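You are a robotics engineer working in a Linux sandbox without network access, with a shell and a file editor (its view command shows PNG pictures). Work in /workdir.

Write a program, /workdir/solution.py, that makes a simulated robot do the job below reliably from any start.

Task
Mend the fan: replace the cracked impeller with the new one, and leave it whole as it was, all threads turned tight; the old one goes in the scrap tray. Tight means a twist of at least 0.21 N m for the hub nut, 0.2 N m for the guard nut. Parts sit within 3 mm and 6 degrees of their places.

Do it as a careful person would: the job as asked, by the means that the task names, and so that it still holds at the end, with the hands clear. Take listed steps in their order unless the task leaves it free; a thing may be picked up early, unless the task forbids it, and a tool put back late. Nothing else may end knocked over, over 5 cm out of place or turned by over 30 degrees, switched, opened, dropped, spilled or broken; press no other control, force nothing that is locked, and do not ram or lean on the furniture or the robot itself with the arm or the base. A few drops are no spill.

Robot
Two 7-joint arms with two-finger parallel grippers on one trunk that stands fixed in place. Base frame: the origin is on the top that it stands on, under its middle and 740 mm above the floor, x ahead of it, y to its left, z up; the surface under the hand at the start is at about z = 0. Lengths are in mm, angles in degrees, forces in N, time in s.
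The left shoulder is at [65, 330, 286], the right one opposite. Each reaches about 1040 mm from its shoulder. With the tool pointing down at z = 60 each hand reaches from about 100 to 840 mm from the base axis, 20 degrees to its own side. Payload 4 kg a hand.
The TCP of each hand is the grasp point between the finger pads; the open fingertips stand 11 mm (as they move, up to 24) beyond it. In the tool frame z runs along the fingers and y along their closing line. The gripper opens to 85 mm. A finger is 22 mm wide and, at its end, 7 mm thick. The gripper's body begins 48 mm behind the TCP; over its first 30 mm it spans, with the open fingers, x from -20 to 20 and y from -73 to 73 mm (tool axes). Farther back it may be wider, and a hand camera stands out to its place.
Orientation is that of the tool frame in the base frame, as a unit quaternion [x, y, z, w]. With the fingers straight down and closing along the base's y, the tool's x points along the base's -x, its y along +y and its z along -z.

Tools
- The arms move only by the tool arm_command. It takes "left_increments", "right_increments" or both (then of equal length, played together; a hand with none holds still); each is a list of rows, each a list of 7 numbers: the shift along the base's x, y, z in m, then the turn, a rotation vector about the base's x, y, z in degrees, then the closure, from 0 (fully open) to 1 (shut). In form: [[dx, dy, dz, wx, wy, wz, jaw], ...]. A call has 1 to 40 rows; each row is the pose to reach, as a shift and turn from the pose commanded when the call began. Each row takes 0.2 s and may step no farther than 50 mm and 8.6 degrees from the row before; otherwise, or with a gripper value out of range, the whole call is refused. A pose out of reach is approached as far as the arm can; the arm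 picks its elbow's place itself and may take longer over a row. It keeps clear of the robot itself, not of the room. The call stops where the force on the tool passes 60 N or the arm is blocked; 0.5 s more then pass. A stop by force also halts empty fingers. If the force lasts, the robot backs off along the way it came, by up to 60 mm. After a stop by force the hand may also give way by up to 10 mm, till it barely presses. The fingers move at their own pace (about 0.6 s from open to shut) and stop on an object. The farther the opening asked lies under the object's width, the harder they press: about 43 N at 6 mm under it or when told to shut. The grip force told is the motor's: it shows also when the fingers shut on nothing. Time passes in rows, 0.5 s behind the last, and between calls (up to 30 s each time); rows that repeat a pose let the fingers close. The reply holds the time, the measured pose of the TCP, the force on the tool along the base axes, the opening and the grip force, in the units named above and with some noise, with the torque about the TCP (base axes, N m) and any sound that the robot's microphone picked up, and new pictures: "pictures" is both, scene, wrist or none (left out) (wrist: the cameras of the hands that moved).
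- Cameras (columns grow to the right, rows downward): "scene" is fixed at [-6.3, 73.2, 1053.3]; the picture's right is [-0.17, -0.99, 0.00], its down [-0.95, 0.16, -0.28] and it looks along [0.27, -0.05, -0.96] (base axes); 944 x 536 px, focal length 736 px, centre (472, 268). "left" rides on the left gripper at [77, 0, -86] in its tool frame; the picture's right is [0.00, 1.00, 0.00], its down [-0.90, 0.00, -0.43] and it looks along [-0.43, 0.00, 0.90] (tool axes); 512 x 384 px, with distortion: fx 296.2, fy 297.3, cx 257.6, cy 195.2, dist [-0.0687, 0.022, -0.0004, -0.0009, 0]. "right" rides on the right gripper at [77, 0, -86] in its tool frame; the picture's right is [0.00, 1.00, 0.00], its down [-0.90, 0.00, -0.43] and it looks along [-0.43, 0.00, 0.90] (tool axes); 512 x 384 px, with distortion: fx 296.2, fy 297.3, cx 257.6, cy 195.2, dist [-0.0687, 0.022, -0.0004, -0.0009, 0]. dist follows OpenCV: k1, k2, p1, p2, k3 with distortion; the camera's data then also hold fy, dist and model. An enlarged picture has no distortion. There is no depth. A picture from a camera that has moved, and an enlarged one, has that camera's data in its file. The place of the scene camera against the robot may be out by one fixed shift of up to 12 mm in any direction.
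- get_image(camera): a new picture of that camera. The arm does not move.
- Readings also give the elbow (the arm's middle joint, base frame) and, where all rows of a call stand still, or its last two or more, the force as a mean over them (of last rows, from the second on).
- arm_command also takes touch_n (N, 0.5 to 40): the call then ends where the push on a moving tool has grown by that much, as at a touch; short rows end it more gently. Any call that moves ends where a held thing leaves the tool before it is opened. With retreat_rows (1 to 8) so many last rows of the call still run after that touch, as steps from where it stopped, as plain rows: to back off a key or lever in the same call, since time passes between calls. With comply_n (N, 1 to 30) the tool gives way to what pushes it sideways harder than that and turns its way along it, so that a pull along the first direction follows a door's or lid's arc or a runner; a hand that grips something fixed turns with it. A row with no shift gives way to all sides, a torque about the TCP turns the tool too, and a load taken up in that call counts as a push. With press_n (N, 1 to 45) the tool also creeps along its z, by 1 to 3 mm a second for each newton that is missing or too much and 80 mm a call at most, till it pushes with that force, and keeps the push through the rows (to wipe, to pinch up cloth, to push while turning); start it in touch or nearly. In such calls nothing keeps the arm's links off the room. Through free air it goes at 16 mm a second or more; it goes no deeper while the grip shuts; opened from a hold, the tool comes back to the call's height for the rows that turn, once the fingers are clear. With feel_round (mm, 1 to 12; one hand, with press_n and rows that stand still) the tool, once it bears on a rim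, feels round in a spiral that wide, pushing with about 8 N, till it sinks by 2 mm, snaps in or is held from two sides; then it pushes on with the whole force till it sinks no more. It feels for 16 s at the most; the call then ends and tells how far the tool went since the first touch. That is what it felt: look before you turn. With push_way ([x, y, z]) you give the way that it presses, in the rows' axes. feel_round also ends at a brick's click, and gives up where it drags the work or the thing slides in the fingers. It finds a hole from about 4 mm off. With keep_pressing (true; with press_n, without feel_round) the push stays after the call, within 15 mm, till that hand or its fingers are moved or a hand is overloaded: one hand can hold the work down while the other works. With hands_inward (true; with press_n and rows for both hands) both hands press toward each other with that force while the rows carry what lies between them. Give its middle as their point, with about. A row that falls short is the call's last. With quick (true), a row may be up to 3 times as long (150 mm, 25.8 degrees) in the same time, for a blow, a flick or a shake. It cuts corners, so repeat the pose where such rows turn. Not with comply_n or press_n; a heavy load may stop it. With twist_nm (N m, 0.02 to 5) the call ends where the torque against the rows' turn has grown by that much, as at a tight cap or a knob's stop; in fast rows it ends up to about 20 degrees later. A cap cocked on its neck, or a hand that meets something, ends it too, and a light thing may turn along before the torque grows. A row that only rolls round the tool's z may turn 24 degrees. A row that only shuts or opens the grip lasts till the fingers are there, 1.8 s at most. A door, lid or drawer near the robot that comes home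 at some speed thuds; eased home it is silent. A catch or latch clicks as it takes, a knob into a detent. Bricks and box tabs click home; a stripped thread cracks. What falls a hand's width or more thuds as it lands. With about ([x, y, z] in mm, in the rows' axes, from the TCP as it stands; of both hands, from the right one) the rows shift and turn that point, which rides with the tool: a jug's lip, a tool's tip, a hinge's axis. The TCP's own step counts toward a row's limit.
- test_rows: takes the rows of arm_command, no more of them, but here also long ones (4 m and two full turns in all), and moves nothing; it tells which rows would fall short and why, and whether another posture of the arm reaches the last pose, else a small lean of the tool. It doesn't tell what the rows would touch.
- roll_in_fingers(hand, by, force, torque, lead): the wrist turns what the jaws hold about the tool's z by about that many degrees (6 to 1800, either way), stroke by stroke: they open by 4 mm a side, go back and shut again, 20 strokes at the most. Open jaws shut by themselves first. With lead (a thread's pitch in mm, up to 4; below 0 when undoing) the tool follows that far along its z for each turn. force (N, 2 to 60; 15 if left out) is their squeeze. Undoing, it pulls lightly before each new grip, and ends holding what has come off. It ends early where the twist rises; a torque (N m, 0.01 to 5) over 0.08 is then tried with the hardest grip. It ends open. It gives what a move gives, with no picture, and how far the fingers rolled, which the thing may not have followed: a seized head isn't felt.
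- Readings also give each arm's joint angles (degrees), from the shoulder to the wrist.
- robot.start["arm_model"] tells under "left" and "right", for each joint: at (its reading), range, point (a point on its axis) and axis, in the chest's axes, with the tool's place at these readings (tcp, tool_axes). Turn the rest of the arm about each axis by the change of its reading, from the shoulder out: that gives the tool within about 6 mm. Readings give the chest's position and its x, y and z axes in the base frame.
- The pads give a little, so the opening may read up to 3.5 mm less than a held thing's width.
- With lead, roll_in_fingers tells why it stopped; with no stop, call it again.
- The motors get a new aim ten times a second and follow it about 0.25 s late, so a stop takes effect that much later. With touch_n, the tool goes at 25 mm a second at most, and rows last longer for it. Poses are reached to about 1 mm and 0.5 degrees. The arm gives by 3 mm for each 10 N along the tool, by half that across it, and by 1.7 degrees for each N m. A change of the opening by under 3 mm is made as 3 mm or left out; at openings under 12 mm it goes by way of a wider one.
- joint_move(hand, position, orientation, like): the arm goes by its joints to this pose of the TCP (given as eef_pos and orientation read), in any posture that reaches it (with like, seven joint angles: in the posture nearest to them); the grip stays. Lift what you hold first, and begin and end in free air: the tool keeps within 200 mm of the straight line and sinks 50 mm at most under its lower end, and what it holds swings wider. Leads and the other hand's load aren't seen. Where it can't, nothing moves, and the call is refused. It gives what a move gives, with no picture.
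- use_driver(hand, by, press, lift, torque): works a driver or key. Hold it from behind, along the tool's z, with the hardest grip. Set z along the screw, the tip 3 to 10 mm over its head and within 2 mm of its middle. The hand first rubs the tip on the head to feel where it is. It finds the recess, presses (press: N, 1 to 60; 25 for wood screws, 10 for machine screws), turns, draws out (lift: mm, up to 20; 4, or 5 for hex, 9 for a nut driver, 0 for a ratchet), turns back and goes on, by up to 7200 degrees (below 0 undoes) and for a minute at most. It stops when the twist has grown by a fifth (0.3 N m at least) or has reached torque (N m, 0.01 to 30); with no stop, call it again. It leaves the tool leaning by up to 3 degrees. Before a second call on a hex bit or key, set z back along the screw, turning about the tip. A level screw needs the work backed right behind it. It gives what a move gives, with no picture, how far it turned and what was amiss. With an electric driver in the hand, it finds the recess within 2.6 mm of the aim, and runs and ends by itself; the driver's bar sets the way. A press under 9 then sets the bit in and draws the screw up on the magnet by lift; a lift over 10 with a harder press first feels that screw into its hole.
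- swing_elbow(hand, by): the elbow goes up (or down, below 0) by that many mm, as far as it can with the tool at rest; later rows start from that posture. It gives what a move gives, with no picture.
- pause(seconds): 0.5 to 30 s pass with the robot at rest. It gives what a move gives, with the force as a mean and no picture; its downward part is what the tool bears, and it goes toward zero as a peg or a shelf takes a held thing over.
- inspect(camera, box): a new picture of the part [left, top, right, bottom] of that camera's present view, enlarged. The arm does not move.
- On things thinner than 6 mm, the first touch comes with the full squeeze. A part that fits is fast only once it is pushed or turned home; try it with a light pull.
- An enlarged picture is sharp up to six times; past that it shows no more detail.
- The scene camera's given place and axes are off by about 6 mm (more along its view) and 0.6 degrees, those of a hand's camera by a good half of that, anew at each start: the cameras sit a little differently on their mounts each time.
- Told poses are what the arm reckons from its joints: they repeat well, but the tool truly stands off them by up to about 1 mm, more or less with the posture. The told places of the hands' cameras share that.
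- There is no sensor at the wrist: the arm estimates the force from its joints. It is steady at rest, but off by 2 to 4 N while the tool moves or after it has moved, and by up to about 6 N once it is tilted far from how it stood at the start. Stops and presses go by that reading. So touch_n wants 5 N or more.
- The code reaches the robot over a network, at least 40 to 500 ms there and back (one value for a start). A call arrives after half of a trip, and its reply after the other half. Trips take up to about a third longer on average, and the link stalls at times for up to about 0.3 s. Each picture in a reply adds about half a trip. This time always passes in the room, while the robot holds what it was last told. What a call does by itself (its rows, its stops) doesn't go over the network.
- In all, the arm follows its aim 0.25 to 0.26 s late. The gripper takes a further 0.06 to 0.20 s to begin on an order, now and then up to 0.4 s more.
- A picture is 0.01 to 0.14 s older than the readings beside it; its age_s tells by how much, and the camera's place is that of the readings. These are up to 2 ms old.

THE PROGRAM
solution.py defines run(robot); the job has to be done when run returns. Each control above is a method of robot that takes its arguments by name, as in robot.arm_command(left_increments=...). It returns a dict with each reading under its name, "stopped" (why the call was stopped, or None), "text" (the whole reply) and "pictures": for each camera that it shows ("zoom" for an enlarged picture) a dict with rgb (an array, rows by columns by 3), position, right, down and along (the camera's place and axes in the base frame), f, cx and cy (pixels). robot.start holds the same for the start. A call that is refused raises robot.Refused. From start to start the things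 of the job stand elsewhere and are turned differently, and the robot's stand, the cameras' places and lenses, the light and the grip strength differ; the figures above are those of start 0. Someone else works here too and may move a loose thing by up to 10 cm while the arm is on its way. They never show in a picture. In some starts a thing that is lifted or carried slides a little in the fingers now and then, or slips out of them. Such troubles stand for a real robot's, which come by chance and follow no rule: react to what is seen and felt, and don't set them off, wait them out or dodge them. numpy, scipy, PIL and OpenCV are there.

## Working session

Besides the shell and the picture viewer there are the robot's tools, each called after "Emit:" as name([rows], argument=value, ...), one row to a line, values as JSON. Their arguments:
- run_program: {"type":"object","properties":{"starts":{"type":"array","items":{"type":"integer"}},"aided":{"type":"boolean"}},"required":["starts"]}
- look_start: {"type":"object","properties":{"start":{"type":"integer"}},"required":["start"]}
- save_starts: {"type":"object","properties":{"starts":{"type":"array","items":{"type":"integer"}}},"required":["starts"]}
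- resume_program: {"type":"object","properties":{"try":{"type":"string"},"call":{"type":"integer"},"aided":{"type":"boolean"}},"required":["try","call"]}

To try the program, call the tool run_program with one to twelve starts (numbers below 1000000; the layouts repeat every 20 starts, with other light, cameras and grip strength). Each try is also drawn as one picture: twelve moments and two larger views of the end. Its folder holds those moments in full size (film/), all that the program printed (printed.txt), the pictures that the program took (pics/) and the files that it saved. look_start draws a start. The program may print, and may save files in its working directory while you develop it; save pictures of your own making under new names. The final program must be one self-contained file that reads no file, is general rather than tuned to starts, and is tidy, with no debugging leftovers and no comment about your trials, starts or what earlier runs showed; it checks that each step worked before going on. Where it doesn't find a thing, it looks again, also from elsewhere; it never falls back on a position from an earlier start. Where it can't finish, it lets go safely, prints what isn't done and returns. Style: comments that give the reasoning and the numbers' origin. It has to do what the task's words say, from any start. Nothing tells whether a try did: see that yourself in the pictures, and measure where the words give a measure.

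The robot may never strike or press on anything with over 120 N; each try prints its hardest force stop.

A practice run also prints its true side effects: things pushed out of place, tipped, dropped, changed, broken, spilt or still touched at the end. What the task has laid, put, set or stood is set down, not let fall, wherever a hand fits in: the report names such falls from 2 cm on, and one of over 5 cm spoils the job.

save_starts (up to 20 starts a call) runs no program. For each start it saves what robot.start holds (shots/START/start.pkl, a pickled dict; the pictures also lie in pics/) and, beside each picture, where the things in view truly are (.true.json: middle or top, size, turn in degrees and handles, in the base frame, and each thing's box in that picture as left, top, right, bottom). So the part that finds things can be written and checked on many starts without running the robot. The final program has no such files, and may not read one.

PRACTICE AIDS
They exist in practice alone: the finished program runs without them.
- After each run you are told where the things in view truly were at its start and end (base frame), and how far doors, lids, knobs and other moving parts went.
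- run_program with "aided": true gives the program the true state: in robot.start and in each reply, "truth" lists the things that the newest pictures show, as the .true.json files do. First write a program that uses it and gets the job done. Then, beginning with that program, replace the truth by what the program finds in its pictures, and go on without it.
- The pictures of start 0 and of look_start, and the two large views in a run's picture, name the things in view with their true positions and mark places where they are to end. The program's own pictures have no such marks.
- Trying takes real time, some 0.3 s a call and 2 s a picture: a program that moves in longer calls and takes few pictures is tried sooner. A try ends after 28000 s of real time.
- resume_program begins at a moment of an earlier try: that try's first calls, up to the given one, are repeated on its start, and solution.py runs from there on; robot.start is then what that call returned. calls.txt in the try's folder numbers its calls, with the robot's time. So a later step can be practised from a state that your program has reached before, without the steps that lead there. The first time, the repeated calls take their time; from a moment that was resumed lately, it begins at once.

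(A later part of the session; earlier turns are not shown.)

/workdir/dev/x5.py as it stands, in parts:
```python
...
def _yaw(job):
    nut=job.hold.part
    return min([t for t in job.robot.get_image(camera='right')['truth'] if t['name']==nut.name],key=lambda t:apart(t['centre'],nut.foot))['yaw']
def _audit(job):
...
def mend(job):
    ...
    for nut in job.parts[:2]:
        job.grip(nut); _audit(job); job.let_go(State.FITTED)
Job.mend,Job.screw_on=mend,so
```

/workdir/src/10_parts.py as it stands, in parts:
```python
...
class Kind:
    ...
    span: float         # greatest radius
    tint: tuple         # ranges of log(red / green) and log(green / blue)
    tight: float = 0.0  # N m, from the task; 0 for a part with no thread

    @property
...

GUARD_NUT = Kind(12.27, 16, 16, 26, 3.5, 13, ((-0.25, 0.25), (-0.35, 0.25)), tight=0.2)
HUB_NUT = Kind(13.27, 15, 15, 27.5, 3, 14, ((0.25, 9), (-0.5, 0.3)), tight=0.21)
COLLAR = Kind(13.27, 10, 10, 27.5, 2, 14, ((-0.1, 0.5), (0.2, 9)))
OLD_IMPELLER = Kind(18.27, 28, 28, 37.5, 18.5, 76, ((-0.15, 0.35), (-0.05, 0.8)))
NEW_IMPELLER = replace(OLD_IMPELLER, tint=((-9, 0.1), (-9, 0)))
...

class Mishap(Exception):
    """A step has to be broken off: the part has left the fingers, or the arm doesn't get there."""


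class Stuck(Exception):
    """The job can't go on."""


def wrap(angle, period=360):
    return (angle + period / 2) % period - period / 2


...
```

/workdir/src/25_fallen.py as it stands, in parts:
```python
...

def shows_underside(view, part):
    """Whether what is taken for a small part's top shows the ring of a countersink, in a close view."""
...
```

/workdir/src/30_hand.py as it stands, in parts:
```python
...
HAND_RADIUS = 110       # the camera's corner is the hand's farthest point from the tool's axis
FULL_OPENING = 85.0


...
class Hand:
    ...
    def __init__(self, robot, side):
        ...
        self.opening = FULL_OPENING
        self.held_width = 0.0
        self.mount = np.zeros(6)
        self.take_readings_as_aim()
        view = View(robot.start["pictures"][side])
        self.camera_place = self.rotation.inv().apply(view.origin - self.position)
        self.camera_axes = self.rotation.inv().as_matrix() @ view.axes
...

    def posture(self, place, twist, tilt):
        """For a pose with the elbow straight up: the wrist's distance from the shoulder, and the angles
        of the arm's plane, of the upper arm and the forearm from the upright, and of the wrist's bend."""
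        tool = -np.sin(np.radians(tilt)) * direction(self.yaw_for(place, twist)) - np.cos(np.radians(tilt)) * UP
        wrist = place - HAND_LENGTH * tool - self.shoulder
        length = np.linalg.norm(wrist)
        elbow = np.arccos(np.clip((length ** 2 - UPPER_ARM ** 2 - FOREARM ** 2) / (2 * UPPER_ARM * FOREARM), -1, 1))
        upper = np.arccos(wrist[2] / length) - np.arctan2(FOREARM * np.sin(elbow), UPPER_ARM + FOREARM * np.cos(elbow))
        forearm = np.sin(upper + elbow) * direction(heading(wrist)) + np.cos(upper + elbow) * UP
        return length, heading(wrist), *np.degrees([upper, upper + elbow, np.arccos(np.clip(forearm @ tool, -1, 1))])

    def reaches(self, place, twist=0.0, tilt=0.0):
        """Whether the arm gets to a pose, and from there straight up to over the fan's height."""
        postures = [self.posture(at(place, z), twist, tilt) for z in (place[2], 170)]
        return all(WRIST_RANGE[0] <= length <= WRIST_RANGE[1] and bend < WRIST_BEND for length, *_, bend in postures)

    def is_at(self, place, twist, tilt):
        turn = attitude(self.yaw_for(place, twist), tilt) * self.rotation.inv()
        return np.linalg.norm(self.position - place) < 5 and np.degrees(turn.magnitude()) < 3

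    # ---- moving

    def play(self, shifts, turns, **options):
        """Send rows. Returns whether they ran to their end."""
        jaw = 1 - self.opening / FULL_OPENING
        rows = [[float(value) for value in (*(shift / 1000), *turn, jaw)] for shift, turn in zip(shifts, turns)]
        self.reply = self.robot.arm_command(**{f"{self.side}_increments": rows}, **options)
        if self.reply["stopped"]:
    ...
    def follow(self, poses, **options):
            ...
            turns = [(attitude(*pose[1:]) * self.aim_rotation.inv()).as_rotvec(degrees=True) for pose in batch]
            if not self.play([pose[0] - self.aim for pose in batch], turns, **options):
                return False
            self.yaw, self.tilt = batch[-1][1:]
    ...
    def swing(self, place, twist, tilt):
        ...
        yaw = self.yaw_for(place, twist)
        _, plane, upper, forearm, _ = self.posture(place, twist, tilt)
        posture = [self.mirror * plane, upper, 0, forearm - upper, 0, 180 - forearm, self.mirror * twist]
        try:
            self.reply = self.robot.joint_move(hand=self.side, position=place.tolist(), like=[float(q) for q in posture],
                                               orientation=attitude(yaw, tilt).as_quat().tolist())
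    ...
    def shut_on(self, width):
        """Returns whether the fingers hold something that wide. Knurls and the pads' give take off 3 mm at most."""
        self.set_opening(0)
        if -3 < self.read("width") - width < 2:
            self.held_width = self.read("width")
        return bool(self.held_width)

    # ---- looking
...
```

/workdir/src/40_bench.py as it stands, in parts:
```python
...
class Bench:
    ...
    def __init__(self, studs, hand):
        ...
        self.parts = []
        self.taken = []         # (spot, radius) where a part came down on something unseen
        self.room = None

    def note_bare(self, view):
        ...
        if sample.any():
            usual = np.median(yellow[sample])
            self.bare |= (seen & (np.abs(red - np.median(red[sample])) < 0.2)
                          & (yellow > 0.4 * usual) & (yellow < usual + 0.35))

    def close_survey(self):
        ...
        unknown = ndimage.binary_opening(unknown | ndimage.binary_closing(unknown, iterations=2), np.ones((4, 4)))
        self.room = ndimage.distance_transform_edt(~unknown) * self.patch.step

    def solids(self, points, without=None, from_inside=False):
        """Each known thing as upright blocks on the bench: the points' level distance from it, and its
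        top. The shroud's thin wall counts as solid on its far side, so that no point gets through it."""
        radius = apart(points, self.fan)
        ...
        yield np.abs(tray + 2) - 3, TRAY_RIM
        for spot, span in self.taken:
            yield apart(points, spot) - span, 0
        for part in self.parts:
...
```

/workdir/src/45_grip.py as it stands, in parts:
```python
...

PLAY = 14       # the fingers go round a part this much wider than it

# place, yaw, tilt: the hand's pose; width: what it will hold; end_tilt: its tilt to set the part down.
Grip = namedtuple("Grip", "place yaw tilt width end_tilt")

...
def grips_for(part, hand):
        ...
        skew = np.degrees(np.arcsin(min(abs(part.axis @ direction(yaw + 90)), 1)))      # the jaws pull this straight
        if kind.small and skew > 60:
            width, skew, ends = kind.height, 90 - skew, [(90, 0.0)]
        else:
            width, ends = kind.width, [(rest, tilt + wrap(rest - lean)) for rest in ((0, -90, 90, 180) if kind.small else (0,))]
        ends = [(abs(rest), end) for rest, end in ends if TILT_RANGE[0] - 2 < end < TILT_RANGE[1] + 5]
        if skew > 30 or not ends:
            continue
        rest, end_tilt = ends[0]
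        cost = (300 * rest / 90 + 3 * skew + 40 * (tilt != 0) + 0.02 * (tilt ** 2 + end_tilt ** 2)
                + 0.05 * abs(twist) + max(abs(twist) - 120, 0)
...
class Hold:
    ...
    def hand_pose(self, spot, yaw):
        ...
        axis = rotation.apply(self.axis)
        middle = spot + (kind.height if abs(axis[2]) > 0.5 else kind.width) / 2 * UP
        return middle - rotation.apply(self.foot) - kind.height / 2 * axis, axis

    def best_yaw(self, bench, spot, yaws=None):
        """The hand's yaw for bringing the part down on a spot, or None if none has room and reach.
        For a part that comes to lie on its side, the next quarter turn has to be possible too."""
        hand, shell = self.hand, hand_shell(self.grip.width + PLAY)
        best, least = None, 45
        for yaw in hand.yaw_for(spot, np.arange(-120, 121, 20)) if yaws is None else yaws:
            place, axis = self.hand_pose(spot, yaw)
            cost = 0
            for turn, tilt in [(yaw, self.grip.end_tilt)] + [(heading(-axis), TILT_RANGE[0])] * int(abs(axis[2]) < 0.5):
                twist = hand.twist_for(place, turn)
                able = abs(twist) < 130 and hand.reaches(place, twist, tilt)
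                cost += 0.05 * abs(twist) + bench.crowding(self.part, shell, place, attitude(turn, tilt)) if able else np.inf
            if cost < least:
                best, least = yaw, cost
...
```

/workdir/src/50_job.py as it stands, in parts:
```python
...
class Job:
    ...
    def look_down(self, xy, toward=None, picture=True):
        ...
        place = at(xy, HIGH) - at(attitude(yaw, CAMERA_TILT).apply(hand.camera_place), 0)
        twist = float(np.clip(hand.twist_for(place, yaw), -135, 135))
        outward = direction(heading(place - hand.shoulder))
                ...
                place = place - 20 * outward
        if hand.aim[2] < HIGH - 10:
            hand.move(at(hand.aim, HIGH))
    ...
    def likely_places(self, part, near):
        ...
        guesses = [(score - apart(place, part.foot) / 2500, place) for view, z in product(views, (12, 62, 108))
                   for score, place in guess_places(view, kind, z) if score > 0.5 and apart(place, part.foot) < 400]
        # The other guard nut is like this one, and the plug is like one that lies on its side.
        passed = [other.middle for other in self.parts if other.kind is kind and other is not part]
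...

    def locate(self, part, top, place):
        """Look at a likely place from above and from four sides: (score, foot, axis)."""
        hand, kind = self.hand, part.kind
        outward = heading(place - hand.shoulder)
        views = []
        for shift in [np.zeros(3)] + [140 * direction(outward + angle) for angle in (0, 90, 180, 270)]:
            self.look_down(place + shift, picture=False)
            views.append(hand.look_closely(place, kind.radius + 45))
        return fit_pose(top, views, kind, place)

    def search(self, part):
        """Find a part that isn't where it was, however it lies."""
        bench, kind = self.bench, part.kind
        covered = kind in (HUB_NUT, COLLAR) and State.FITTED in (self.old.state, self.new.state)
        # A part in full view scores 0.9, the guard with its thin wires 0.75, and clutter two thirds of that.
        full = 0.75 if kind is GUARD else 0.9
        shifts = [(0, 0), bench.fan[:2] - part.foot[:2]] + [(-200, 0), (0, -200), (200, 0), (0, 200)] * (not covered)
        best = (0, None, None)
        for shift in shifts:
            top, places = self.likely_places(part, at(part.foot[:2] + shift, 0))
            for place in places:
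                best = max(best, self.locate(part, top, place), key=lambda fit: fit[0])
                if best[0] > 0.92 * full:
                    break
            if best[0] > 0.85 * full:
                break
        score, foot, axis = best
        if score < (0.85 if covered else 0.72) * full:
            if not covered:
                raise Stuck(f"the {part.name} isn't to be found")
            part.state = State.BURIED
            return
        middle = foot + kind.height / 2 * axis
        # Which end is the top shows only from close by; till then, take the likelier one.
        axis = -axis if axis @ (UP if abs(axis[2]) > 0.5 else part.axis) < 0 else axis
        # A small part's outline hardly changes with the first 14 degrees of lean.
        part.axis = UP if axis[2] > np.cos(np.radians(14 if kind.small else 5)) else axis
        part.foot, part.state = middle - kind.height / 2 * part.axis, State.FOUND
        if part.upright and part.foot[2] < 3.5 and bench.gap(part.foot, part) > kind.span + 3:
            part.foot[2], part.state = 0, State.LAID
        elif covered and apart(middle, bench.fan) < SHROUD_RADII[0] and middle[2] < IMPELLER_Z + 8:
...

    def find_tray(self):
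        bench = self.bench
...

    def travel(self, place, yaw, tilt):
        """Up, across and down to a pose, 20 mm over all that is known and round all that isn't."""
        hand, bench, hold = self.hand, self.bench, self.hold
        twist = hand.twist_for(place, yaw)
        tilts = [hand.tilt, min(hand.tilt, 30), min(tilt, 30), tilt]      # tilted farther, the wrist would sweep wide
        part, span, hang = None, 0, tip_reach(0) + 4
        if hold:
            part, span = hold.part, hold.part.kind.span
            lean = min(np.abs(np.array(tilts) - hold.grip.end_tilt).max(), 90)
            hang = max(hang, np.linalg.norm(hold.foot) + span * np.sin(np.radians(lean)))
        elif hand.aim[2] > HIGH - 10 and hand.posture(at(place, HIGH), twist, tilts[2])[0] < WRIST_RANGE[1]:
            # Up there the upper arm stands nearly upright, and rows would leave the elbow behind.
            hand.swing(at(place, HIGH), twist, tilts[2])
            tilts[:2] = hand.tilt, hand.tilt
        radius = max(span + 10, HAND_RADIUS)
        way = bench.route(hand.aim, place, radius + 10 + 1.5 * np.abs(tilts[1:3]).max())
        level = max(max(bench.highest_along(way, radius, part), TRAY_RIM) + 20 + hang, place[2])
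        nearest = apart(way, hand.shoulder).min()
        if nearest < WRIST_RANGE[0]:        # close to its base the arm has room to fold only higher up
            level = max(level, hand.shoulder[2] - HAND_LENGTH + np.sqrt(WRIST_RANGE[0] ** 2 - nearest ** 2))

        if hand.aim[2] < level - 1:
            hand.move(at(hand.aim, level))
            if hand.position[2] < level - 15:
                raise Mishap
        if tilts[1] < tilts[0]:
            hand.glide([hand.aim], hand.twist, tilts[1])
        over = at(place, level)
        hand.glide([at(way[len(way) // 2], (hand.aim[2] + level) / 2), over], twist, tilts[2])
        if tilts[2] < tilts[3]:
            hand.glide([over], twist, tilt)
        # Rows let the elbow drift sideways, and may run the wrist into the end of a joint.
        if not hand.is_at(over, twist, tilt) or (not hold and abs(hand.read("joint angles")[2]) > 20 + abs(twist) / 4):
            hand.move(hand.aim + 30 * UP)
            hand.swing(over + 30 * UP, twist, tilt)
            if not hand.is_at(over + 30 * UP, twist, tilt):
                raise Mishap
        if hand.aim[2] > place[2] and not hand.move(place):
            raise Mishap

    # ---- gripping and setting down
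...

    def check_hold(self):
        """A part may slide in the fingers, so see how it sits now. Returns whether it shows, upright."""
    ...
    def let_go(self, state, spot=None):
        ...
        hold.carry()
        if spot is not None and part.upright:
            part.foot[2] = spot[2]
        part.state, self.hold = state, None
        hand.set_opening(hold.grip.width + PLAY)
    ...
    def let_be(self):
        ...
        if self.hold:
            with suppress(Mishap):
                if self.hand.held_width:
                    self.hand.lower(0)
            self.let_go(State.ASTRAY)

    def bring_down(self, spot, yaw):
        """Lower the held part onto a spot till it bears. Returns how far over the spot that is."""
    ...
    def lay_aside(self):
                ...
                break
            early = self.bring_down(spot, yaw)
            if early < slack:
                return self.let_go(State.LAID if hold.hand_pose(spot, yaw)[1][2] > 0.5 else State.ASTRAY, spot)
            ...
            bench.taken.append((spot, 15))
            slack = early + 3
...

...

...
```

```bash
cd /workdir/dev; cat >> cases.py <<'E'
def job_of(run):
    """Replay the survey from saved views."""
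    L=open(f'/workdir/runs/{run}/log.txt').read(); n=int(run.split('start')[1])
    L=L[:L.index('>> take_off')]
    j=Job(FakeRobot(n)); hand=j.hands[0]; hand.mount=M[run]
    tops=iter([int(v) for v in re.findall(r'== look_down .*-> v(\d+)',L)][-4:])
    m=re.search(r'== measure_studs .*-> \[\[(.*?)\], \[(.*?)\]\]',L); studs=[np.array(m[i].split(),float) for i in (1,2)]
    j.find_fan=lambda:Fit(at(np.mean(studs,0),105),90,1,1); j.park=lambda h:0; j.measure_studs=lambda g:studs
    j.look_down=lambda *a:View(vp(run,next(tops)),hand.mount)
    j.scene=lambda:View(vp(run,int(re.findall(r"#(\d+) get_image \{'camera': 'scene",L)[-1])))
    j.survey(); del j.look_down; return j
E
cat > t13.py <<'E'
from cases import *
ims=[]
for run in sorted(M):
    if run<'013': continue
    b=job_of(run).bench; p=b.patch.points[b.room>30]-b.fan
    print(run,p.min(0)[:2].round()-30,p.max(0)[:2].round()+30,end=' | ')
    im=np.dstack([np.clip(b.room*2,0,255)]*2+[b.bare*200]).astype(np.uint8); ims.append(cv2.resize(im.transpose(1,0,2)[::-1,::-1],(190,190)))
ims+=[ims[0]*0]*(-len(ims)%8)
cv2.imwrite('/workdir/tmp/m.jpg',np.vstack([np.hstack(ims[i:i+8]) for i in range(0,len(ims),8)]))
E
python3 t13.py | sed 's/_start/:/g; s/\. */ /g'
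```

```text
013:0 [-400 -655 ] [455 535 ] | 013:11 [-400 -655 ] [530 535 ] | 013:15 [-395 -650 ] [505 530 ] | 013:17 [-395 -645 ] [500 525 ] | 013:18 [-400 -650 ] [495 535 ] | 013:2 [-395 -620 ] [420 525 ] | 013:3 [-400 -650 ] [465 535 ] | 013:9 [-395 -640 ] [500 520 ] | 014:20 [-395 -655 ] [500 535 ] | 014:3 [-400 -645 ] [450 530 ] | 014:8 [-395 -645 ] [500 515 ] | 014:9 [-400 -640 ] [500 515 ] | 016:1 [-400 -645 ] [490 525 ] | 016:10 [-400 -640 ] [490 520 ] | 016:12 [-395 -660 ] [515 530 ] | 016:13 [-395 -640 ] [490 520 ] | 016:14 [-400 -650 ] [495 525 ] | 016:16 [-400 -655 ] [500 535 ] | 016:19 [-395 -650 ] [470 525 ] | 016:20 [-395 -655 ] [500 530 ] | 016:4 [-400 -650 ] [495 530 ] | 016:5 [-395 -625 ] [425 530 ] | 016:6 [-395 -650 ] [470 530 ] | 016:7 [-400 -650 ] [450 530 ] | 
```

View /workdir/tmp/m.jpg

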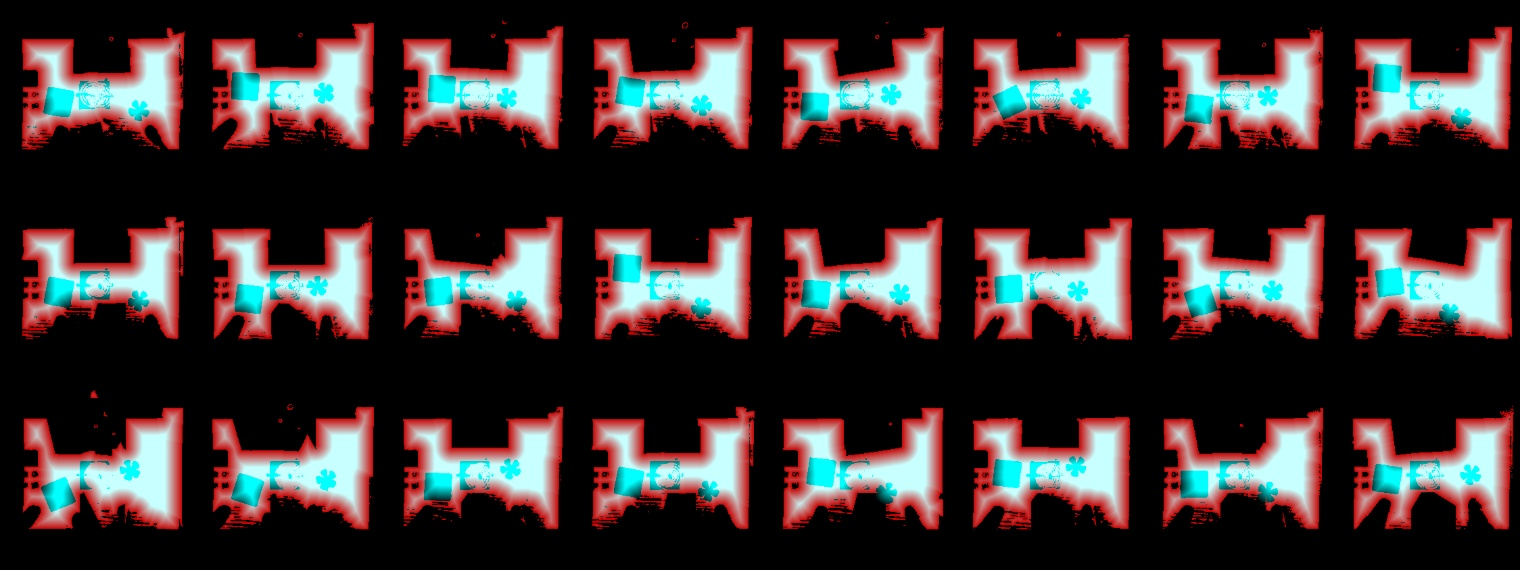

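```bash
cd /workdir; cat > /tmp/e.py <<'E'
import sys; sys.path.insert(0,'/workdir/dev'); from sub import sub
# ---- parts
sub('10','''    tint: tuple         # ranges of log(red / green) and log(green / blue)
''','''    tint: tuple         # ranges of log(red / green) and log(green / blue)
    hue: tuple = ()     # for a small part, by how much these two usually differ from the bench's
''')
sub('10','(-0.35, 0.25)), tight=0.2)','(-0.35, 0.25)), (-0.18, -0.24), tight=0.2)')
sub('10','(-0.5, 0.3)), tight=0.21)','(-0.5, 0.3)), (0.6, -0.12), tight=0.21)')
sub('10','(0.2, 9)))\nOLD','(0.2, 9)), (-0.05, 0.45))\nOLD')
sub('10','''class Mishap(Exception):
    """A step has to be broken off: the part has left the fingers, or the arm doesn't get there."""


class Stuck(Exception):
    """The job can't go on."""
''','''class Stuck(Exception):
    """The job can't go on."""


class Mishap(Stuck):
    """A step has to be broken off, but may be tried again."""
''')
# ---- colour check
sub('25','''def shows_underside(''','''def has_hue(views, kind, middle, bench_tint):
    """Whether a thing has a third or more of a small part's colour. The plug and the wood's grain
    can have the outline of one that lies on its side."""
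    patch = Patch(middle, 7, 0.5)
    step = np.median([np.median(tints(view, patch), (1, 2)) for view in views], 0) - bench_tint
    return step @ kind.hue > np.dot(kind.hue, kind.hue) / 3


def shows_underside(''')
# ---- hand
sub('30','''FULL_OPENING = 85.0
''','''WALL_GAP = 170          # kept from the bench's edges: 60 mm of arm or 110 of hand, and room for drift
FULL_OPENING = 85.0

# length: from the shoulder to the wrist; plane: the wrist's heading from the shoulder;
# upper, forearm: their angles from the upright; bend: the angle between the forearm and the tool.
Posture = namedtuple("Posture", "elbow wrist length plane upper forearm bend")
''')
sub('30','''        self.mount = np.zeros(6)
''','''        self.mount = np.zeros(6)
        self.bounds = np.array([[-np.inf] * 2, [np.inf] * 2])   # the least and greatest x and y free of walls
''')
s=open('/workdir/src/30_hand.py').read()
a=s.index('    def posture('); b=s.index('    def is_at(')
s=s[:a]+'''    def posture(self, place, twist, tilt):
        """The arm in a pose, with the elbow straight up."""
        tool = -np.sin(np.radians(tilt)) * direction(self.yaw_for(place, twist)) - np.cos(np.radians(tilt)) * UP
        reach = place - HAND_LENGTH * tool - self.shoulder
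        length, plane = np.linalg.norm(reach), heading(reach)
        fold = np.arccos(np.clip((length ** 2 - UPPER_ARM ** 2 - FOREARM ** 2) / (2 * UPPER_ARM * FOREARM), -1, 1))
        upper = np.arccos(reach[2] / length) - np.arctan2(FOREARM * np.sin(fold), UPPER_ARM + FOREARM * np.cos(fold))
        links = [np.sin(angle) * direction(plane) + np.cos(angle) * UP for angle in (upper, upper + fold)]
        return Posture(self.shoulder + UPPER_ARM * links[0], self.shoulder + reach, length, plane,
                       *np.degrees([upper, upper + fold, np.arccos(np.clip(links[1] @ tool, -1, 1))]))

    def wall_gap(self, point):
        return min(*(point[:2] - self.bounds[0]), *(self.bounds[1] - point[:2]))

    def reaches(self, place, twist=0.0, tilt=0.0):
        """Whether the arm gets to a pose, and from there straight up to over the fan's height. With the
        tool tilted across the arm's plane, or close to the base, the elbow would swing out toward the wall."""
        return all(WRIST_RANGE[0] + abs(tilt) <= arm.length <= WRIST_RANGE[1] and arm.bend < WRIST_BEND
                   and abs(wrap(arm.plane - heading(place - self.shoulder))) < 22
                   and min(self.wall_gap(arm.elbow), self.wall_gap(arm.wrist)) > min(WALL_GAP, self.wall_gap(place) - 1)
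                   for arm in [self.posture(at(place, z), twist, tilt) for z in (place[2], 170)])

    def least_tilt(self, place, twist, tilt):
        """How far toward upright the tool can be turned in a pose."""
        return next((less for less in np.linspace(0, tilt, 13) if self.reaches(place, twist, less)), tilt)

'''+s[b:]
open('/workdir/src/30_hand.py','w').write(s)
sub('30','''            self.held_width = 0.0
            raise Mishap
        return not''','''            self.held_width = 0.0
            raise Mishap("a part has left the fingers")
        if "blocked" in (self.reply["stopped"] or ""):
            raise Mishap("the arm is blocked")
        return not''')
sub('30','''            if not self.play([pose[0] - self.aim for pose in batch], turns, **options):
''','''            # After a stop the hand may stand askew by more than one row can turn.
            righting = list(np.linspace(np.zeros(3), turns[0], int(np.linalg.norm(turns[0]) / 8.4) + 2)[1:-1])
            shifts = [np.zeros(3)] * len(righting) + [pose[0] - self.aim for pose in batch]
            if not self.play(shifts, righting + turns, **options):
''')
sub('30','''        _, plane, upper, forearm, _ = self.posture(place, twist, tilt)
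        posture = [self.mirror * plane, upper, 0, forearm - upper, 0, 180 - forearm, self.mirror * twist]
''','''        arm = self.posture(place, twist, tilt)
        joints = [self.mirror * arm.plane, arm.upper, 0, arm.forearm - arm.upper, 0, 180 - arm.forearm, self.mirror * twist]
''')
sub('30','for q in posture]','for q in joints]')
sub('30','''        """Returns whether the fingers hold something that wide. Knurls and the pads' give take off 3 mm at most."""
        self.set_opening(0)
        if -3 < self.read("width") - width < 2:
            self.held_width = self.read("width")
''','''        """Returns whether the fingers hold something that wide. Knurls and the pads' give take off
        3 mm at most, and a nut that sits askew is up to 5 mm wider."""
        self.set_opening(0)
        if -3 < self.read("width") - width < 5:
            self.held_width = min(self.read("width"), width)
''')
# ---- bench
sub('40','''        self.room = None
''','''        self.room = self.tint = None
''')
sub('40','''            usual = np.median(yellow[sample])
            self.bare |= (seen & (np.abs(red - np.median(red[sample])) < 0.2)
                          & (yellow > 0.4 * usual) & (yellow < usual + 0.35))
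''','''            usual = self.tint = np.median([red[sample], yellow[sample]], 1)
            self.bare |= seen & (np.abs(red - usual[0]) < 0.2) & (yellow > 0.4 * usual[1]) & (yellow < usual[1] + 0.35)
''')
sub('40','''        self.room = ndimage.distance_transform_edt(~unknown) * self.patch.step
''','''        self.room = ndimage.distance_transform_edt(~unknown) * self.patch.step
        # Walls may stand right at the bench's back and sides.
        inner = points[self.room > 100][:, :2]
        self.hand.bounds = np.array([(-np.inf, inner[:, 1].min() - 100), inner.max(0) + 100])
''')
# ---- job
s=open('/workdir/src/50_job.py').read()
a=s.index('        twist = float(np.clip(hand.twist_for(place, yaw), -135, 135))'); b=s.index('        if hand.aim[2] < HIGH - 10:')
s=s[:a]+'''        low, high = (hand.shoulder[0] + 100, hand.bounds[0, 1] + WALL_GAP), hand.bounds[1] - WALL_GAP
        most = 135
        for _ in range(60):
            place[:2] = np.clip(place[:2], low, high)
            twist, outward = float(np.clip(hand.twist_for(place, yaw), -most, most)), direction(heading(place - hand.shoulder))
            arm = hand.posture(place, twist, CAMERA_TILT)
            if arm.upper < -LEAN_BACK or apart(place, hand.shoulder) < WRIST_RANGE[0]:
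                place += 10 * outward
            elif arm.bend > WRIST_BEND and abs(twist) > 60:
                most = 0.95 * abs(twist)
            elif arm.length > WRIST_RANGE[1]:
                place -= 20 * outward
'''+s[b:]
a=s.index('    def locate('); b=s.index('    def find_tray(')
s=s[:a]+'''    def locate(self, part, top, place):
        """Look at a likely place from above and from four sides: (score, foot, axis). The camera keeps
        its attitude, so that the error of its axes is the same in all views and doesn't upset the height."""
        hand, kind = self.hand, part.kind
        outward = heading(place - hand.shoulder)
        views = []
        for shift in [np.zeros(3)] + [140 * direction(outward + angle) for angle in (0, 90, 180, 270)]:
            self.look_down(place + shift, outward, picture=False)
            views.append(hand.look_closely(place, kind.radius + 45))
        score, foot, axis = fit_pose(top, views, kind, place)
        if kind.small and not has_hue(views, kind, foot + kind.height / 2 * axis, self.bench.tint):
            score = 0
        return score, foot, axis

    def search(self, part):
        """Find a part that isn't where it was, however it lies."""
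        bench, kind = self.bench, part.kind
        covered = kind in (HUB_NUT, COLLAR) and State.FITTED in (self.old.state, self.new.state)
        # A part in full view scores 0.9, the guard with its thin wires 0.75, and clutter two thirds of that.
        full = 0.75 if kind is GUARD else 0.9
        shifts = [(0, 0), bench.fan[:2] - part.foot[:2]]
        if not covered or apart(part.foot, bench.fan) > 150:
            shifts += [(-200, 0), (0, -200), (200, 0), (0, 200)]
        best = (0, None, None)
        for shift in shifts:
            top, places = self.likely_places(part, at(part.foot[:2] + shift, 0))
            for place in places:
                best = max(best, self.locate(part, top, place), key=lambda fit: fit[0])
                if best[0] > 0.92 * full:
                    break
            if best[0] > 0.85 * full:
                break
        score, foot, axis = best
        if score < 0.72 * full:
            if not covered:
                raise Stuck(f"the {part.name} isn't to be found")
            part.state = State.BURIED
            return
        middle = foot + kind.height / 2 * axis
        # Which end is the top shows only from close by; till then, take it to be much as it was.
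        axis = -axis if axis @ (part.axis + UP / 2) < 0 else axis
        # A small part's outline hardly changes with the first 14 degrees of lean.
        part.axis = np.sign(axis[2]) * UP if abs(axis[2]) > np.cos(np.radians(14 if kind.small else 5)) else axis
        part.foot, part.state = middle - kind.height / 2 * part.axis, State.FOUND
        if part.upright and part.foot[2] < 7 and bench.gap(part.foot, part) > kind.span + 3:
            part.foot[2], part.state = 0, State.LAID
        elif covered and apart(middle, bench.fan) < SHROUD_RADII[0] and middle[2] < IMPELLER_Z + 8:
            part.state = State.BURIED

'''+s[b:]
a=s.index('    def travel('); b=s.index('    def check_hold(')
s=s[:a]+'''    def travel(self, place, yaw, tilt):
        """Up, across and down to a pose, 20 mm over all that is known and round all that isn't.
        On the way across, the tool is as upright as the reach allows, so that the wrist doesn't sweep wide."""
        hand, bench, hold = self.hand, self.bench, self.hold
        twist = hand.twist_for(place, yaw)
        leaving, arriving = hand.least_tilt(hand.aim, hand.twist, hand.tilt), hand.least_tilt(place, twist, tilt)
        part, span, hang = None, 0, tip_reach(0) + 4
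        if hold:
            part, span = hold.part, hold.part.kind.span
            lean = min(np.abs(np.array([hand.tilt, leaving, arriving]) - hold.grip.end_tilt).max(), 90)
            hang = max(hang, np.linalg.norm(hold.foot) + span * np.sin(np.radians(lean)))
        elif hand.aim[2] > HIGH - 10:
            # Up there the upper arm stands nearly upright, and rows would leave the elbow behind.
            if hand.posture(at(place, HIGH), twist, arriving).length < WRIST_RANGE[1]:
                hand.swing(at(place, HIGH), twist, arriving)
            leaving = hand.tilt
        radius = max(span + 10, HAND_RADIUS)
        way = bench.route(hand.aim, place, radius + 10 + 1.5 * max(abs(leaving), abs(arriving)))
        level = max(max(bench.highest_along(way, radius, part), TRAY_RIM) + 20 + hang, place[2])
        nearest = apart(way, hand.shoulder).min()
        if nearest < WRIST_RANGE[0]:        # close to its base the arm has room to fold only higher up
            level = max(level, hand.shoulder[2] - HAND_LENGTH + np.sqrt(WRIST_RANGE[0] ** 2 - nearest ** 2))

        if hand.aim[2] < level - 1:
            hand.move(at(hand.aim, level))
            if hand.position[2] < level - 15:
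                raise Mishap("the hand doesn't rise")
        if abs(leaving - hand.tilt) > 10:
            hand.glide([hand.aim], hand.twist, leaving)
        over = at(place, level)
        hand.glide([at(way[len(way) // 2], (hand.aim[2] + level) / 2), over], twist, arriving)
        # Rows let the elbow drift sideways, and may run the wrist into the end of a joint.
        drifted = abs(hand.read("joint angles")[2]) > 20 + abs(twist) / 4
        if not hand.is_at(over, twist, arriving) or (drifted and (not hold or abs(tilt) > 10)):
            over = over + 30 * UP
            hand.move(hand.aim + 30 * UP)
            hand.swing(over, twist, arriving)
        if arriving != tilt:
            hand.glide([hand.aim], twist, tilt)
        if not hand.is_at(over, twist, tilt) or (over[2] > place[2] and not hand.move(place)):
            raise Mishap("the hand doesn't get there")

    # ---- gripping and setting down

    def grip(self, part, goal=None):
        """Look, go down round the part, shut the fingers, and undo it if it is on its thread.
        Returns whether it is held; if not, its state tells what was found instead."""
        hand, kind, fallen = self.hand, part.kind, part.state is State.FOUND
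        if len(part.missed) >= 8:
            raise Stuck(f"the {part.name} can't be gripped")
        grip, expected = choose_grip(part, hand, self.bench, goal), part.foot
        part.missed.append(grip.yaw)
        # A fallen part may lie in a tight place, so feel the way from higher up.
        self.travel(grip.place + (120 if fallen else HOVER) * UP, grip.yaw, grip.tilt)
        hand.set_opening(grip.width + PLAY)
        if fallen:
            hand.lower(grip.place[2] + HOVER)

        view = self.close_view(part, 15)
        if kind.small and part.state is not State.FITTED and shows_underside(view, part):
            part.foot, part.axis, part.state = part.face, -part.axis, State.FOUND
            part.missed.pop()
            return False
        seen = part.upright and self.sight(part, 15, view)
        if not seen and part.state is State.LAID and len(part.missed) < 3:
            part.state = State.ASTRAY
            return False
        if seen and part in (self.old, self.new):
            part.turn = blade_turn(hand.look(), part.foot)

        place = grip.place + part.foot - expected
        hand.settle(at(place, hand.aim[2] if fallen else place[2] + 25))
        # A height that is seen only from afar may be 10 mm out, so then the fingertips go on till they touch.
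        rough = fallen and not seen
        early = hand.lower(place[2] - 10 * rough) - place[2]
        if early < 6.5:     # on top of the collar, the lowest part, they would be 8 mm early
            if part.on_pin and not rough:
                hand.settle(place)
            elif rough:
                hand.move(hand.aim + 2 * UP)
                part.foot = part.foot + min(early + 2, 0) * UP
            if hand.shut_on(grip.width):
                self.hold, part.missed = Hold(part, hand, grip), []
                if kind.tight and part.on_pin:
                    self.unscrew()
                return True
            hand.set_opening(grip.width + PLAY)
        if part.state is not State.FITTED:
            part.state = State.ASTRAY
        return False

'''+s[b:]
open('/workdir/src/50_job.py','w').write(s)
sub('50','''for score, place in guess_places(view, kind, z) if score > 0.5 and apart(place, part.foot) < 400]''',
'''for score, place in guess_places(view, kind, z)
                   if score > 0.5 and apart(place, part.foot) < 400 and hand.wall_gap(place) > 0]''')
sub('50','''            with suppress(Mishap):
                if self.hand.held_width:
                    self.hand.lower(0)
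            self.let_go(State.ASTRAY)
''','''            with suppress(Mishap):
                if self.hand.held_width:
                    self.hand.lower(0)
            with suppress(Mishap):
                self.let_go(State.ASTRAY)
''')
sub('50','''            early = self.bring_down(spot, yaw)
            if early < slack:
                return''','''            bench.taken.append(spot)
            early = self.bring_down(spot, yaw)
            if early < slack:
                bench.taken.pop()
                return''')
sub('50','''            bench.taken.append((spot, 15))
''','')
sub('40','''        self.taken = []         # (spot, radius) where a part came down on something unseen''','''        self.taken = []         # spots where laying a part down has failed''')
sub('40','''        for spot, span in self.taken:
            yield apart(points, spot) - span, 0''','''        for spot in self.taken:
            yield apart(points, spot) - 15, 0''')
sub('50','''        if not hand.shut_on(nut.kind.width):
            raise Mishap
''','''        if not hand.shut_on(nut.kind.width):
            raise Mishap("the nut has fallen off")
''')
sub('50','''        for _ in range(14):
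            self.regrip(STROKE)
            down = nut.foot[2] <= nut.seat[2]
            if (self.stroke(-1, 2.5) > 1.0 or down) and self.is_tight():
                return True
''','''        slid = 0
        for _ in range(16):
            self.regrip(STROKE)
            down = nut.foot[2] <= nut.seat[2]
            slid += self.stroke(-1, 2.5) > 1.0 or down
            # The sliding pads still take it on by a few degrees a stroke.
            if slid >= 3 and self.is_tight():
                return True
''')
sub('50','''        if not self.sight(part, 8) or np.linalg.norm(part.foot - part.seat) > 3:
            part.state = State.ASTRAY
''','''        if not self.sight(part, 8) or np.linalg.norm(part.foot - part.seat) > 3:
            part.state = State.ASTRAY
        elif part is self.new:      # it turns freely, and may have done so as the fingers left it
            error = wrap(self.blades - blade_turn(self.hand.look(), part.foot), BLADE_PITCH)
            if abs(error) > 2.5 and self.grip(part):
                self.hand.roll(error, about=self.hold.foot)
                self.let_go(State.FITTED, part.seat)

    def pick_up(self, part):
        """Take a fallen part to open bench. If a small one was missed, what hems it in goes first."""
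        close = [other for other in self.parts if other.state is State.LAID
                 and apart(other.foot, part.middle) < other.kind.span + part.kind.span + 8]
        self.take_off(close[0] if close and part.missed and part.kind.small else part)
''')
sub('50','''        elif found or in_the_way:
            self.take_off((found + in_the_way)[0])
''','''        elif found:
            self.pick_up(found[0])
        elif in_the_way:
            self.take_off(in_the_way[0])
''')
sub('50','''            except Mishap:
                self.let_be()
''','''            except Mishap:
                if self.hand.held_width:
                    with suppress(Mishap):
                        self.lay_aside()
                self.let_be()
''')
sub('50','''        if self.hand:
            self.let_be()
            self.hand.move(at(self.hand.aim, max(self.hand.aim[2], 300)))
''','''        if self.hand:
            with suppress(Mishap, self.robot.Refused):
                self.let_be()
                self.hand.move(at(self.hand.aim, max(self.hand.aim[2], 300)))
''')
sub('50','''        job.mend()
        job.stand_clear()
    except (Stuck, robot.Refused) as reason:
        job.stand_clear()
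        print(f"The fan isn't mended: {reason}.")
        for part in job.parts:
            print(f"The {part.name} is {part.state.value}.")
''','''        job.mend()
    except (Stuck, robot.Refused) as reason:
        print(f"The fan isn't mended: {reason}.")
        for part in job.parts:
            print(f"The {part.name} is {part.state.value}.")
    job.stand_clear()
''')
E
python3 /tmp/e.py && grep -n "passed its limit" runs/016_start1/log.txt | sed -E 's/ Tz.*STOP/ /' | cut -c1-200
```

```text
1750:#1009 search/locate/look_down/swing t2076.1 p[287.6 -617.2 416.0] e[3.31 32.16 125.21] F[-0.4 2.8 0.7]  stopped (right hand): the force on the tool passed its limit at 62 N (the readings are from
1751:#1010 look_down/glide t2077.5 p[285.8 -615.5 414.2] e[1.86 30.57 125.31] F[-3.0 2.5 1.5]  stopped in row 2 (right hand): the force on the tool passed its limit at 72 N (the readings are from afte
```

```bash
cd /workdir/dev; cat > t14.py <<'E'
from cases import *
import time, multiprocessing as mp
cv2.setNumThreads(1)
def one(run):
    j=job_of(run); b,hand,P=j.bench,j.hand,j.parts; rng=np.random.default_rng(1); out=[]; T=[]
    def mv(p,goal=None):
        t=time.process_time(); g=choose_grip(p,hand,b,goal); R=attitude(g.yaw,g.tilt)
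        hand.reply=dict(hand.reply,right_eef_pos=g.place,right_orientation=R.as_quat()); hand.take_readings_as_aim(); h=Hold(p,hand,g)
        if goal is not None: return g,h.best_yaw(b,goal)
        spot,yaw=next(((s,y) for s in b.free_spots(p,p.foot) for y in [h.best_yaw(b,s)] if y is not None),(None,None)); T.append(time.process_time()-t)
        if spot is None: return g,None
        pl,ax=h.hand_pose(spot,yaw); p.axis=UP if ax[2]>0.5 else -UP if ax[2]<-0.5 else unit(at(ax,0)); p.foot=spot+(p.kind.height if abs(ax[2])>.5 else p.kind.width)/2*UP-p.kind.height/2*p.axis
        p.state=State.LAID if p.upright else State.FOUND; return g,yaw
    f=lambda r:f"{r[0].tilt:.0f}"+('X' if r[1] is None else '')
    plain=[f(mv(p)) for p in P[:5]]+[f(mv(P[5],b.tray))]; P[5].foot=b.tray; plain.append(f(mv(P[6],P[6].seat))); P[6].foot=P[6].seat
    for k in range(6):
        p=P[3]; keep=p.foot
        while True:
            xy=b.fan+at(rng.uniform([-200,-400],[140,200]),0)
            if b.gap(xy,p)>15 and apart(xy,hand.shoulder)>120: break
        p.axis=-UP if k%2 else direction(rng.uniform(0,360)); p.foot=xy+(7.5 if k%2 else 13.7)*UP-7.5*p.axis; p.state=State.FOUND; s=''
        try:
            for n in range(1,6):
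                if mv(p)[1] is None: s='nospot'; break
                if p.upright: break
        except Stuck: s='reach'
        out.append(('u' if k%2 else 's')+str(n)+s); p.foot,p.axis=keep,UP
    return f"{run[2:]} {(hand.bounds-b.fan[:2]).ravel()[1:].round()} {' '.join(plain)} | {' '.join(out)} tmax {max(T):.0f}"
if __name__=='__main__':
    seen={}
    for r in sorted(M):
        if r>='013': seen[int(r.split('start')[1])%20]=r
    with mp.Pool(2) as p: print('\n'.join(p.map(one,list(seen.values()))))
E
OMP_NUM_THREADS=1 python3 t14.py
```

```text
6_start20 [-655.  425.  530.] 0 0 0 0 0 2 -20 | s2 u1nospot s1 u1nospot s2 u1nospot tmax 7
3_start11 [-655.  425.  535.] 0 0 0 0 0 0 -8 | s1 u1nospot s2 u1nospot s2 u2nospot tmax 9
3_start15 [-645.  425.  525.] 0 0 0 0 0 0 0 | s1 u1nospot s2 u1nospot s2 u1nospot tmax 10
3_start17 [-640.  425.  520.] 0 0 0 0 0 0 -18 | s1 u2 s2 u1nospot s2 u1nospot tmax 7
3_start18 [-650.  430.  525.] 0 0 0 0 0 0 0 | s2 u1nospot s1nospot u1nospot s2 u1nospot tmax 8
3_start2 [-620.  420.  525.] 0 0 0 0 0 0 -5 | s2 u1nospot s2 u1nospot s2 u1nospot tmax 9
4_start3 [-645.  415.  530.] 0 0 0 0 0 0 0 | s2 u1nospot s2 u1nospot s2 u1nospot tmax 10
4_start9 [-635.  425.  515.] 0 0 0 0 0 0 0 | s1 u1nospot s1 u1nospot s1 u1nospot tmax 8
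4_start8 [-640.  425.  515.] 0 0 0 0 0 0 -25X | s2 u1nospot s2 u1nospot s2 u1nospot tmax 6
6_start1 [-640.  425.  520.] 0 0 0 0 0 0 -15 | s1 u1nospot s2 u1nospot s2 u1nospot tmax 9
6_start10 [-640.  440.  515.] 0 0 0 0 0 0 -8 | s1 u1nospot s2 u1nospot s2 u1nospot tmax 10
6_start12 [-655.  435.  525.] 0 0 0 0 0 0 -8 | s2 u2 s1 u2 s2 u1nospot tmax 7
6_start13 [-640.  430.  515.] 0 0 0 0 0 -8 0 | s1 u1nospot s1 u1nospot s1 u1nospot tmax 7
6_start14 [-645.  440.  445.] 0 0 0 0 0 0 0 | s2 u1nospot s2 u2 s2 u1nospot tmax 7
6_start16 [-650.  425.  430.] 0 0 0 0 0 0 -2 | s2 u2 s1 u2 s2 u1nospot tmax 6
6_start19 [-645.  420.  525.] 0 0 0 0 0 0 0 | s2 u1nospot s2 u1nospot s2 u1nospot tmax 7
6_start4 [-645.  430.  525.] 0 0 0 0 0 5 -18 | s2 u1nospot s2 u1nospot s2 u1nospot tmax 6
6_start5 [-625.  425.  525.] 0 0 0 0 0 0 0 | s1 u1nospot s2 u1nospot s2 u1nospot tmax 7
6_start6 [-645.  420.  525.] 0 0 0 0 0 0 -25X | s1 u1nospot s1nospot u1nospot s2 u1nospot tmax 6
6_start7 [-635.  420.  530.] 0 0 0 0 0 0 -10 | s2 u1nospot s2 u1nospot s2 u1nospot tmax 7
```

```bash
cd /workdir; cat > /tmp/e.py <<'E'
import sys; sys.path.insert(0,'/workdir/dev'); from sub import sub
sub('30','''        return all(WRIST_RANGE[0] + abs(tilt) <= arm.length <= WRIST_RANGE[1] and arm.bend < WRIST_BEND
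                   and abs(wrap(arm.plane - heading(place - self.shoulder))) < 22
                   and min(self.wall_gap(arm.elbow), self.wall_gap(arm.wrist)) > min(WALL_GAP, self.wall_gap(place) - 1)
''','''        nearest = WRIST_RANGE[0] + abs(tilt * np.sin(np.radians(twist)))
        return all(nearest <= arm.length <= WRIST_RANGE[1] and arm.bend < WRIST_BEND
                   and abs(wrap(arm.plane - heading(place - self.shoulder))) < 22
                   and self.wall_gap(arm.elbow) > min(WALL_GAP, self.wall_gap(place))
                   and self.wall_gap(arm.wrist) > min(HAND_RADIUS, self.wall_gap(place) - 1)
''')
sub('45','''        if kind.small and skew > 60:
            width, skew, ends = kind.height, 90 - skew, [(90, 0.0)]
        else:
            width, ends = kind.width, [(rest, tilt + wrap(rest - lean)) for rest in ((0, -90, 90, 180) if kind.small else (0,))]
        ends = [(abs(rest), end) for rest, end in ends if TILT_RANGE[0] - 2 < end < TILT_RANGE[1] + 5]
        if skew > 30 or not ends:
            continue
        rest, end_tilt = ends[0]
''','''        if kind.small and skew > 60:
            width, skew, ends = kind.height, 90 - skew, [(90, 0.0)]
        else:
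            width, ends = kind.width, [(rest, tilt + wrap(rest - lean)) for rest in (RESTS if kind.small else [0])]
        ends = [(round(abs(rest) / 90), end) for rest, end in ends if TILT_RANGE[0] - 2 < end < TILT_RANGE[1] + 2]
        if skew > 30 or not ends:
            continue
        quarters, end_tilt = min(ends, key=lambda end: (end[0], max(abs(end[1]), 30)))
''')
sub('45','300 * rest / 90','300 * quarters')
sub('45','''PLAY = 14       # the fingers go round a part this much wider than it
''','''PLAY = 14       # the fingers go round a part this much wider than it
# The leans at which a small part may be let go. From up to 58 degrees a nut tips back onto its foot.
RESTS = (0, -30, 30, -90, 90, 180)
''')
sub('45','''        middle = spot + (kind.height if abs(axis[2]) > 0.5 else kind.width) / 2 * UP
''','''        middle = spot + (kind.height * abs(axis[2]) + kind.width * np.hypot(*axis[:2])) / 2 * UP
''')
s=open('/workdir/src/45_grip.py').read()
a=s.index('    def best_yaw(')
s=s[:a]+'''    def best_yaw(self, bench, spot, yaws=None):
        """The hand's yaw for bringing the part down on a spot, or None if none has room and reach."""
        hand, shell, tilt = self.hand, hand_shell(self.grip.width + PLAY), self.grip.end_tilt
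        best, least = None, 45
        for yaw in hand.yaw_for(spot, np.arange(-120, 121, 20)) if yaws is None else yaws:
            place, _ = self.hand_pose(spot, yaw)
            twist = hand.twist_for(place, yaw)
            if abs(twist) < 130 and hand.reaches(place, twist, tilt):
                cost = 0.05 * abs(twist) + bench.crowding(self.part, shell, place, attitude(yaw, tilt))
                if cost < least:
                    best, least = yaw, cost
        return best
'''
open('/workdir/src/45_grip.py','w').write(s)
sub('50','''        if spot is not None and part.upright:
            part.foot[2] = spot[2]
''','''        if state is not State.ASTRAY:
            part.foot, part.axis = at(part.foot, spot[2]), UP
''')
E
python3 /tmp/e.py; cd dev; OMP_NUM_THREADS=1 python3 t14.py | sed 's/\[.*\]//'
```

```text
6_start20  0 0 0 0 0 2 -18 | s1 u2 s1 u2 s2 u2 tmax 2
3_start11  0 0 0 0 0 0 -5 | s1 u2 s2 u2 s1 u3 tmax 1
3_start15  0 0 0 0 0 0 0 | s1 u2 s1 u2 s2 u2 tmax 2
3_start17  0 0 0 0 0 0 -12 | s1 u2 s1 u2 s2 u2 tmax 1
3_start18  0 0 0 0 0 0 0 | s1 u2 s2 u2 s2 u3 tmax 1
3_start2  0 0 0 0 0 0 -5 | s2 u3 s1 u2 s2 u3 tmax 2
4_start3  0 0 0 0 0 0 0 | s2 u2 s1 u2 s2 u2 tmax 2
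4_start9  0 0 0 0 0 0 0 | s1 u2 s1 u2 s1 u2 tmax 0
4_start8  0 0 0 0 0 0 -20 | s2 u2 s1 u2 s2 u2 tmax 1
6_start1  0 0 0 0 0 0 -12 | s1 u2 s1 u2 s2 u3 tmax 2
6_start10  0 0 0 0 0 0 -5 | s1 u2 s1 u2 s2 u2 tmax 2
6_start12  0 0 0 0 0 0 -5 | s2 u2 s1 u2 s2 u2 tmax 1
6_start13  0 0 0 0 0 -8 0 | s1 u2 s1 u2 s1 u2 tmax 0
6_start14  0 0 0 0 0 0 0 | s1 u2 s1 u2 s2 u2 tmax 1
6_start16  0 0 0 0 0 0 -2 | s1 u2 s1 u2 s2 u2 tmax 1
6_start19  0 0 0 0 0 0 0 | s2 u2 s1 u2 s2 u2 tmax 2
6_start4  0 0 0 0 0 5 -18 | s1 u2 s1 u2 s2 u2 tmax 0
6_start5  0 0 0 0 0 0 0 | s1 u2 s1 u2 s2 u3 tmax 2
6_start6  0 0 0 0 0 0 -22 | s1 u2 s2 u2 s2 u2 tmax 1
6_start7  0 0 0 0 0 0 -8 | s1 u2 s2 u3 s2 u3 tmax 1
```

```bash
cd /workdir/dev; cat > t15.py <<'E'
from cases import *
import lib
R={}
_os=lib.outline_score; last=[0]
def os_(*a): r=_os(*a); last[0]=r.max(); return r
lib.outline_score=os_
for f in sorted(glob.glob('/workdir/runs/01[346]*/log.txt')):
    run=f.split('/')[-2]; true={}
    for l in open(f):
        m=re.match(r'\s+TRUE (.*?) \((.*?)\) (\S+) (\S+)',l)
        if m: true[m[1]]=float(m[4])
        m=re.match(r'  == sight \[, (\w+ impeller)<(LAID|FOUND) \[(.*?)\]>, 15, v(\d+)',l)
        if m:
            p=Part(m[1],KINDS[m[1]],np.array(m[3].split(),float)); shows_underside(View(vp(run,int(m[4])),M[run]),p)
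            R.setdefault((m[1],true[m[1]]>90),[]).append(round(float(last[0]),2))
print(R)
E
python3 t15.py; python3 show.py 3 400 016_start4:413,376,414
```

```text
{('new impeller', False): [0.43, 0.29, 0.43, 0.42, 0.43, 0.28, 0.44, 0.43, 0.44, 0.45, 0.44, 0.43, 0.38, 0.42, 0.42, 0.27, 0.39, 0.42, 0.43, 0.42, 0.48, 0.41, 0.48, 0.26, 0.46, 0.44, 0.42, 0.43, 0.46, 0.31, 0.44, 0.41, 0.44, 0.3], ('cracked impeller', False): [0.43, 0.44], ('new impeller', True): [0.95], ('cracked impeller', True): [0.97, 0.98, 0.97, 0.94, 0.97, 0.91, 0.97, 0.95, 0.84]}
```

View /workdir/tmp/m.jpg

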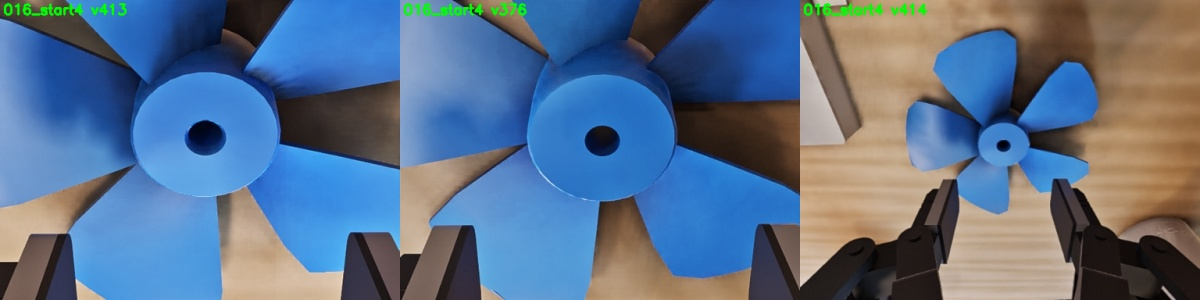

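```bash
cd /workdir; cat > /tmp/e.py <<'E'
import sys; sys.path.insert(0,'/workdir/dev'); from sub import sub
sub('50','''        if kind.small and part.state is not State.FITTED and shows_underside(view, part):''','''        if (kind.small or part is self.new) and part.state is not State.FITTED and shows_underside(view, part):''')
sub('45','''f"the {part.name} is out of reach"''','''f"no grip reaches the {part.name} and can set it upright"''')
E
python3 /tmp/e.py; sed -i "s/    return min(\[t for t in job.robot.get_image(camera='right')\['truth'\] if t\['name'\]==nut.name\],key=lambda t:apart(t\['centre'\],nut.foot))\['yaw'\]/    return min([t for t in job.robot.get_image(camera='right')['truth'] if t['name']==nut.name],key=lambda t:apart(t['centre'],nut.foot),default={'yaw':999})['yaw']/; s/job.let_go(State.FITTED)/job.let_go(State.FITTED,nut.seat)/" dev/x5.py; dev/build.sh dev/x5.py dev/x6.py
```

```text
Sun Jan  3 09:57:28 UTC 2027
```

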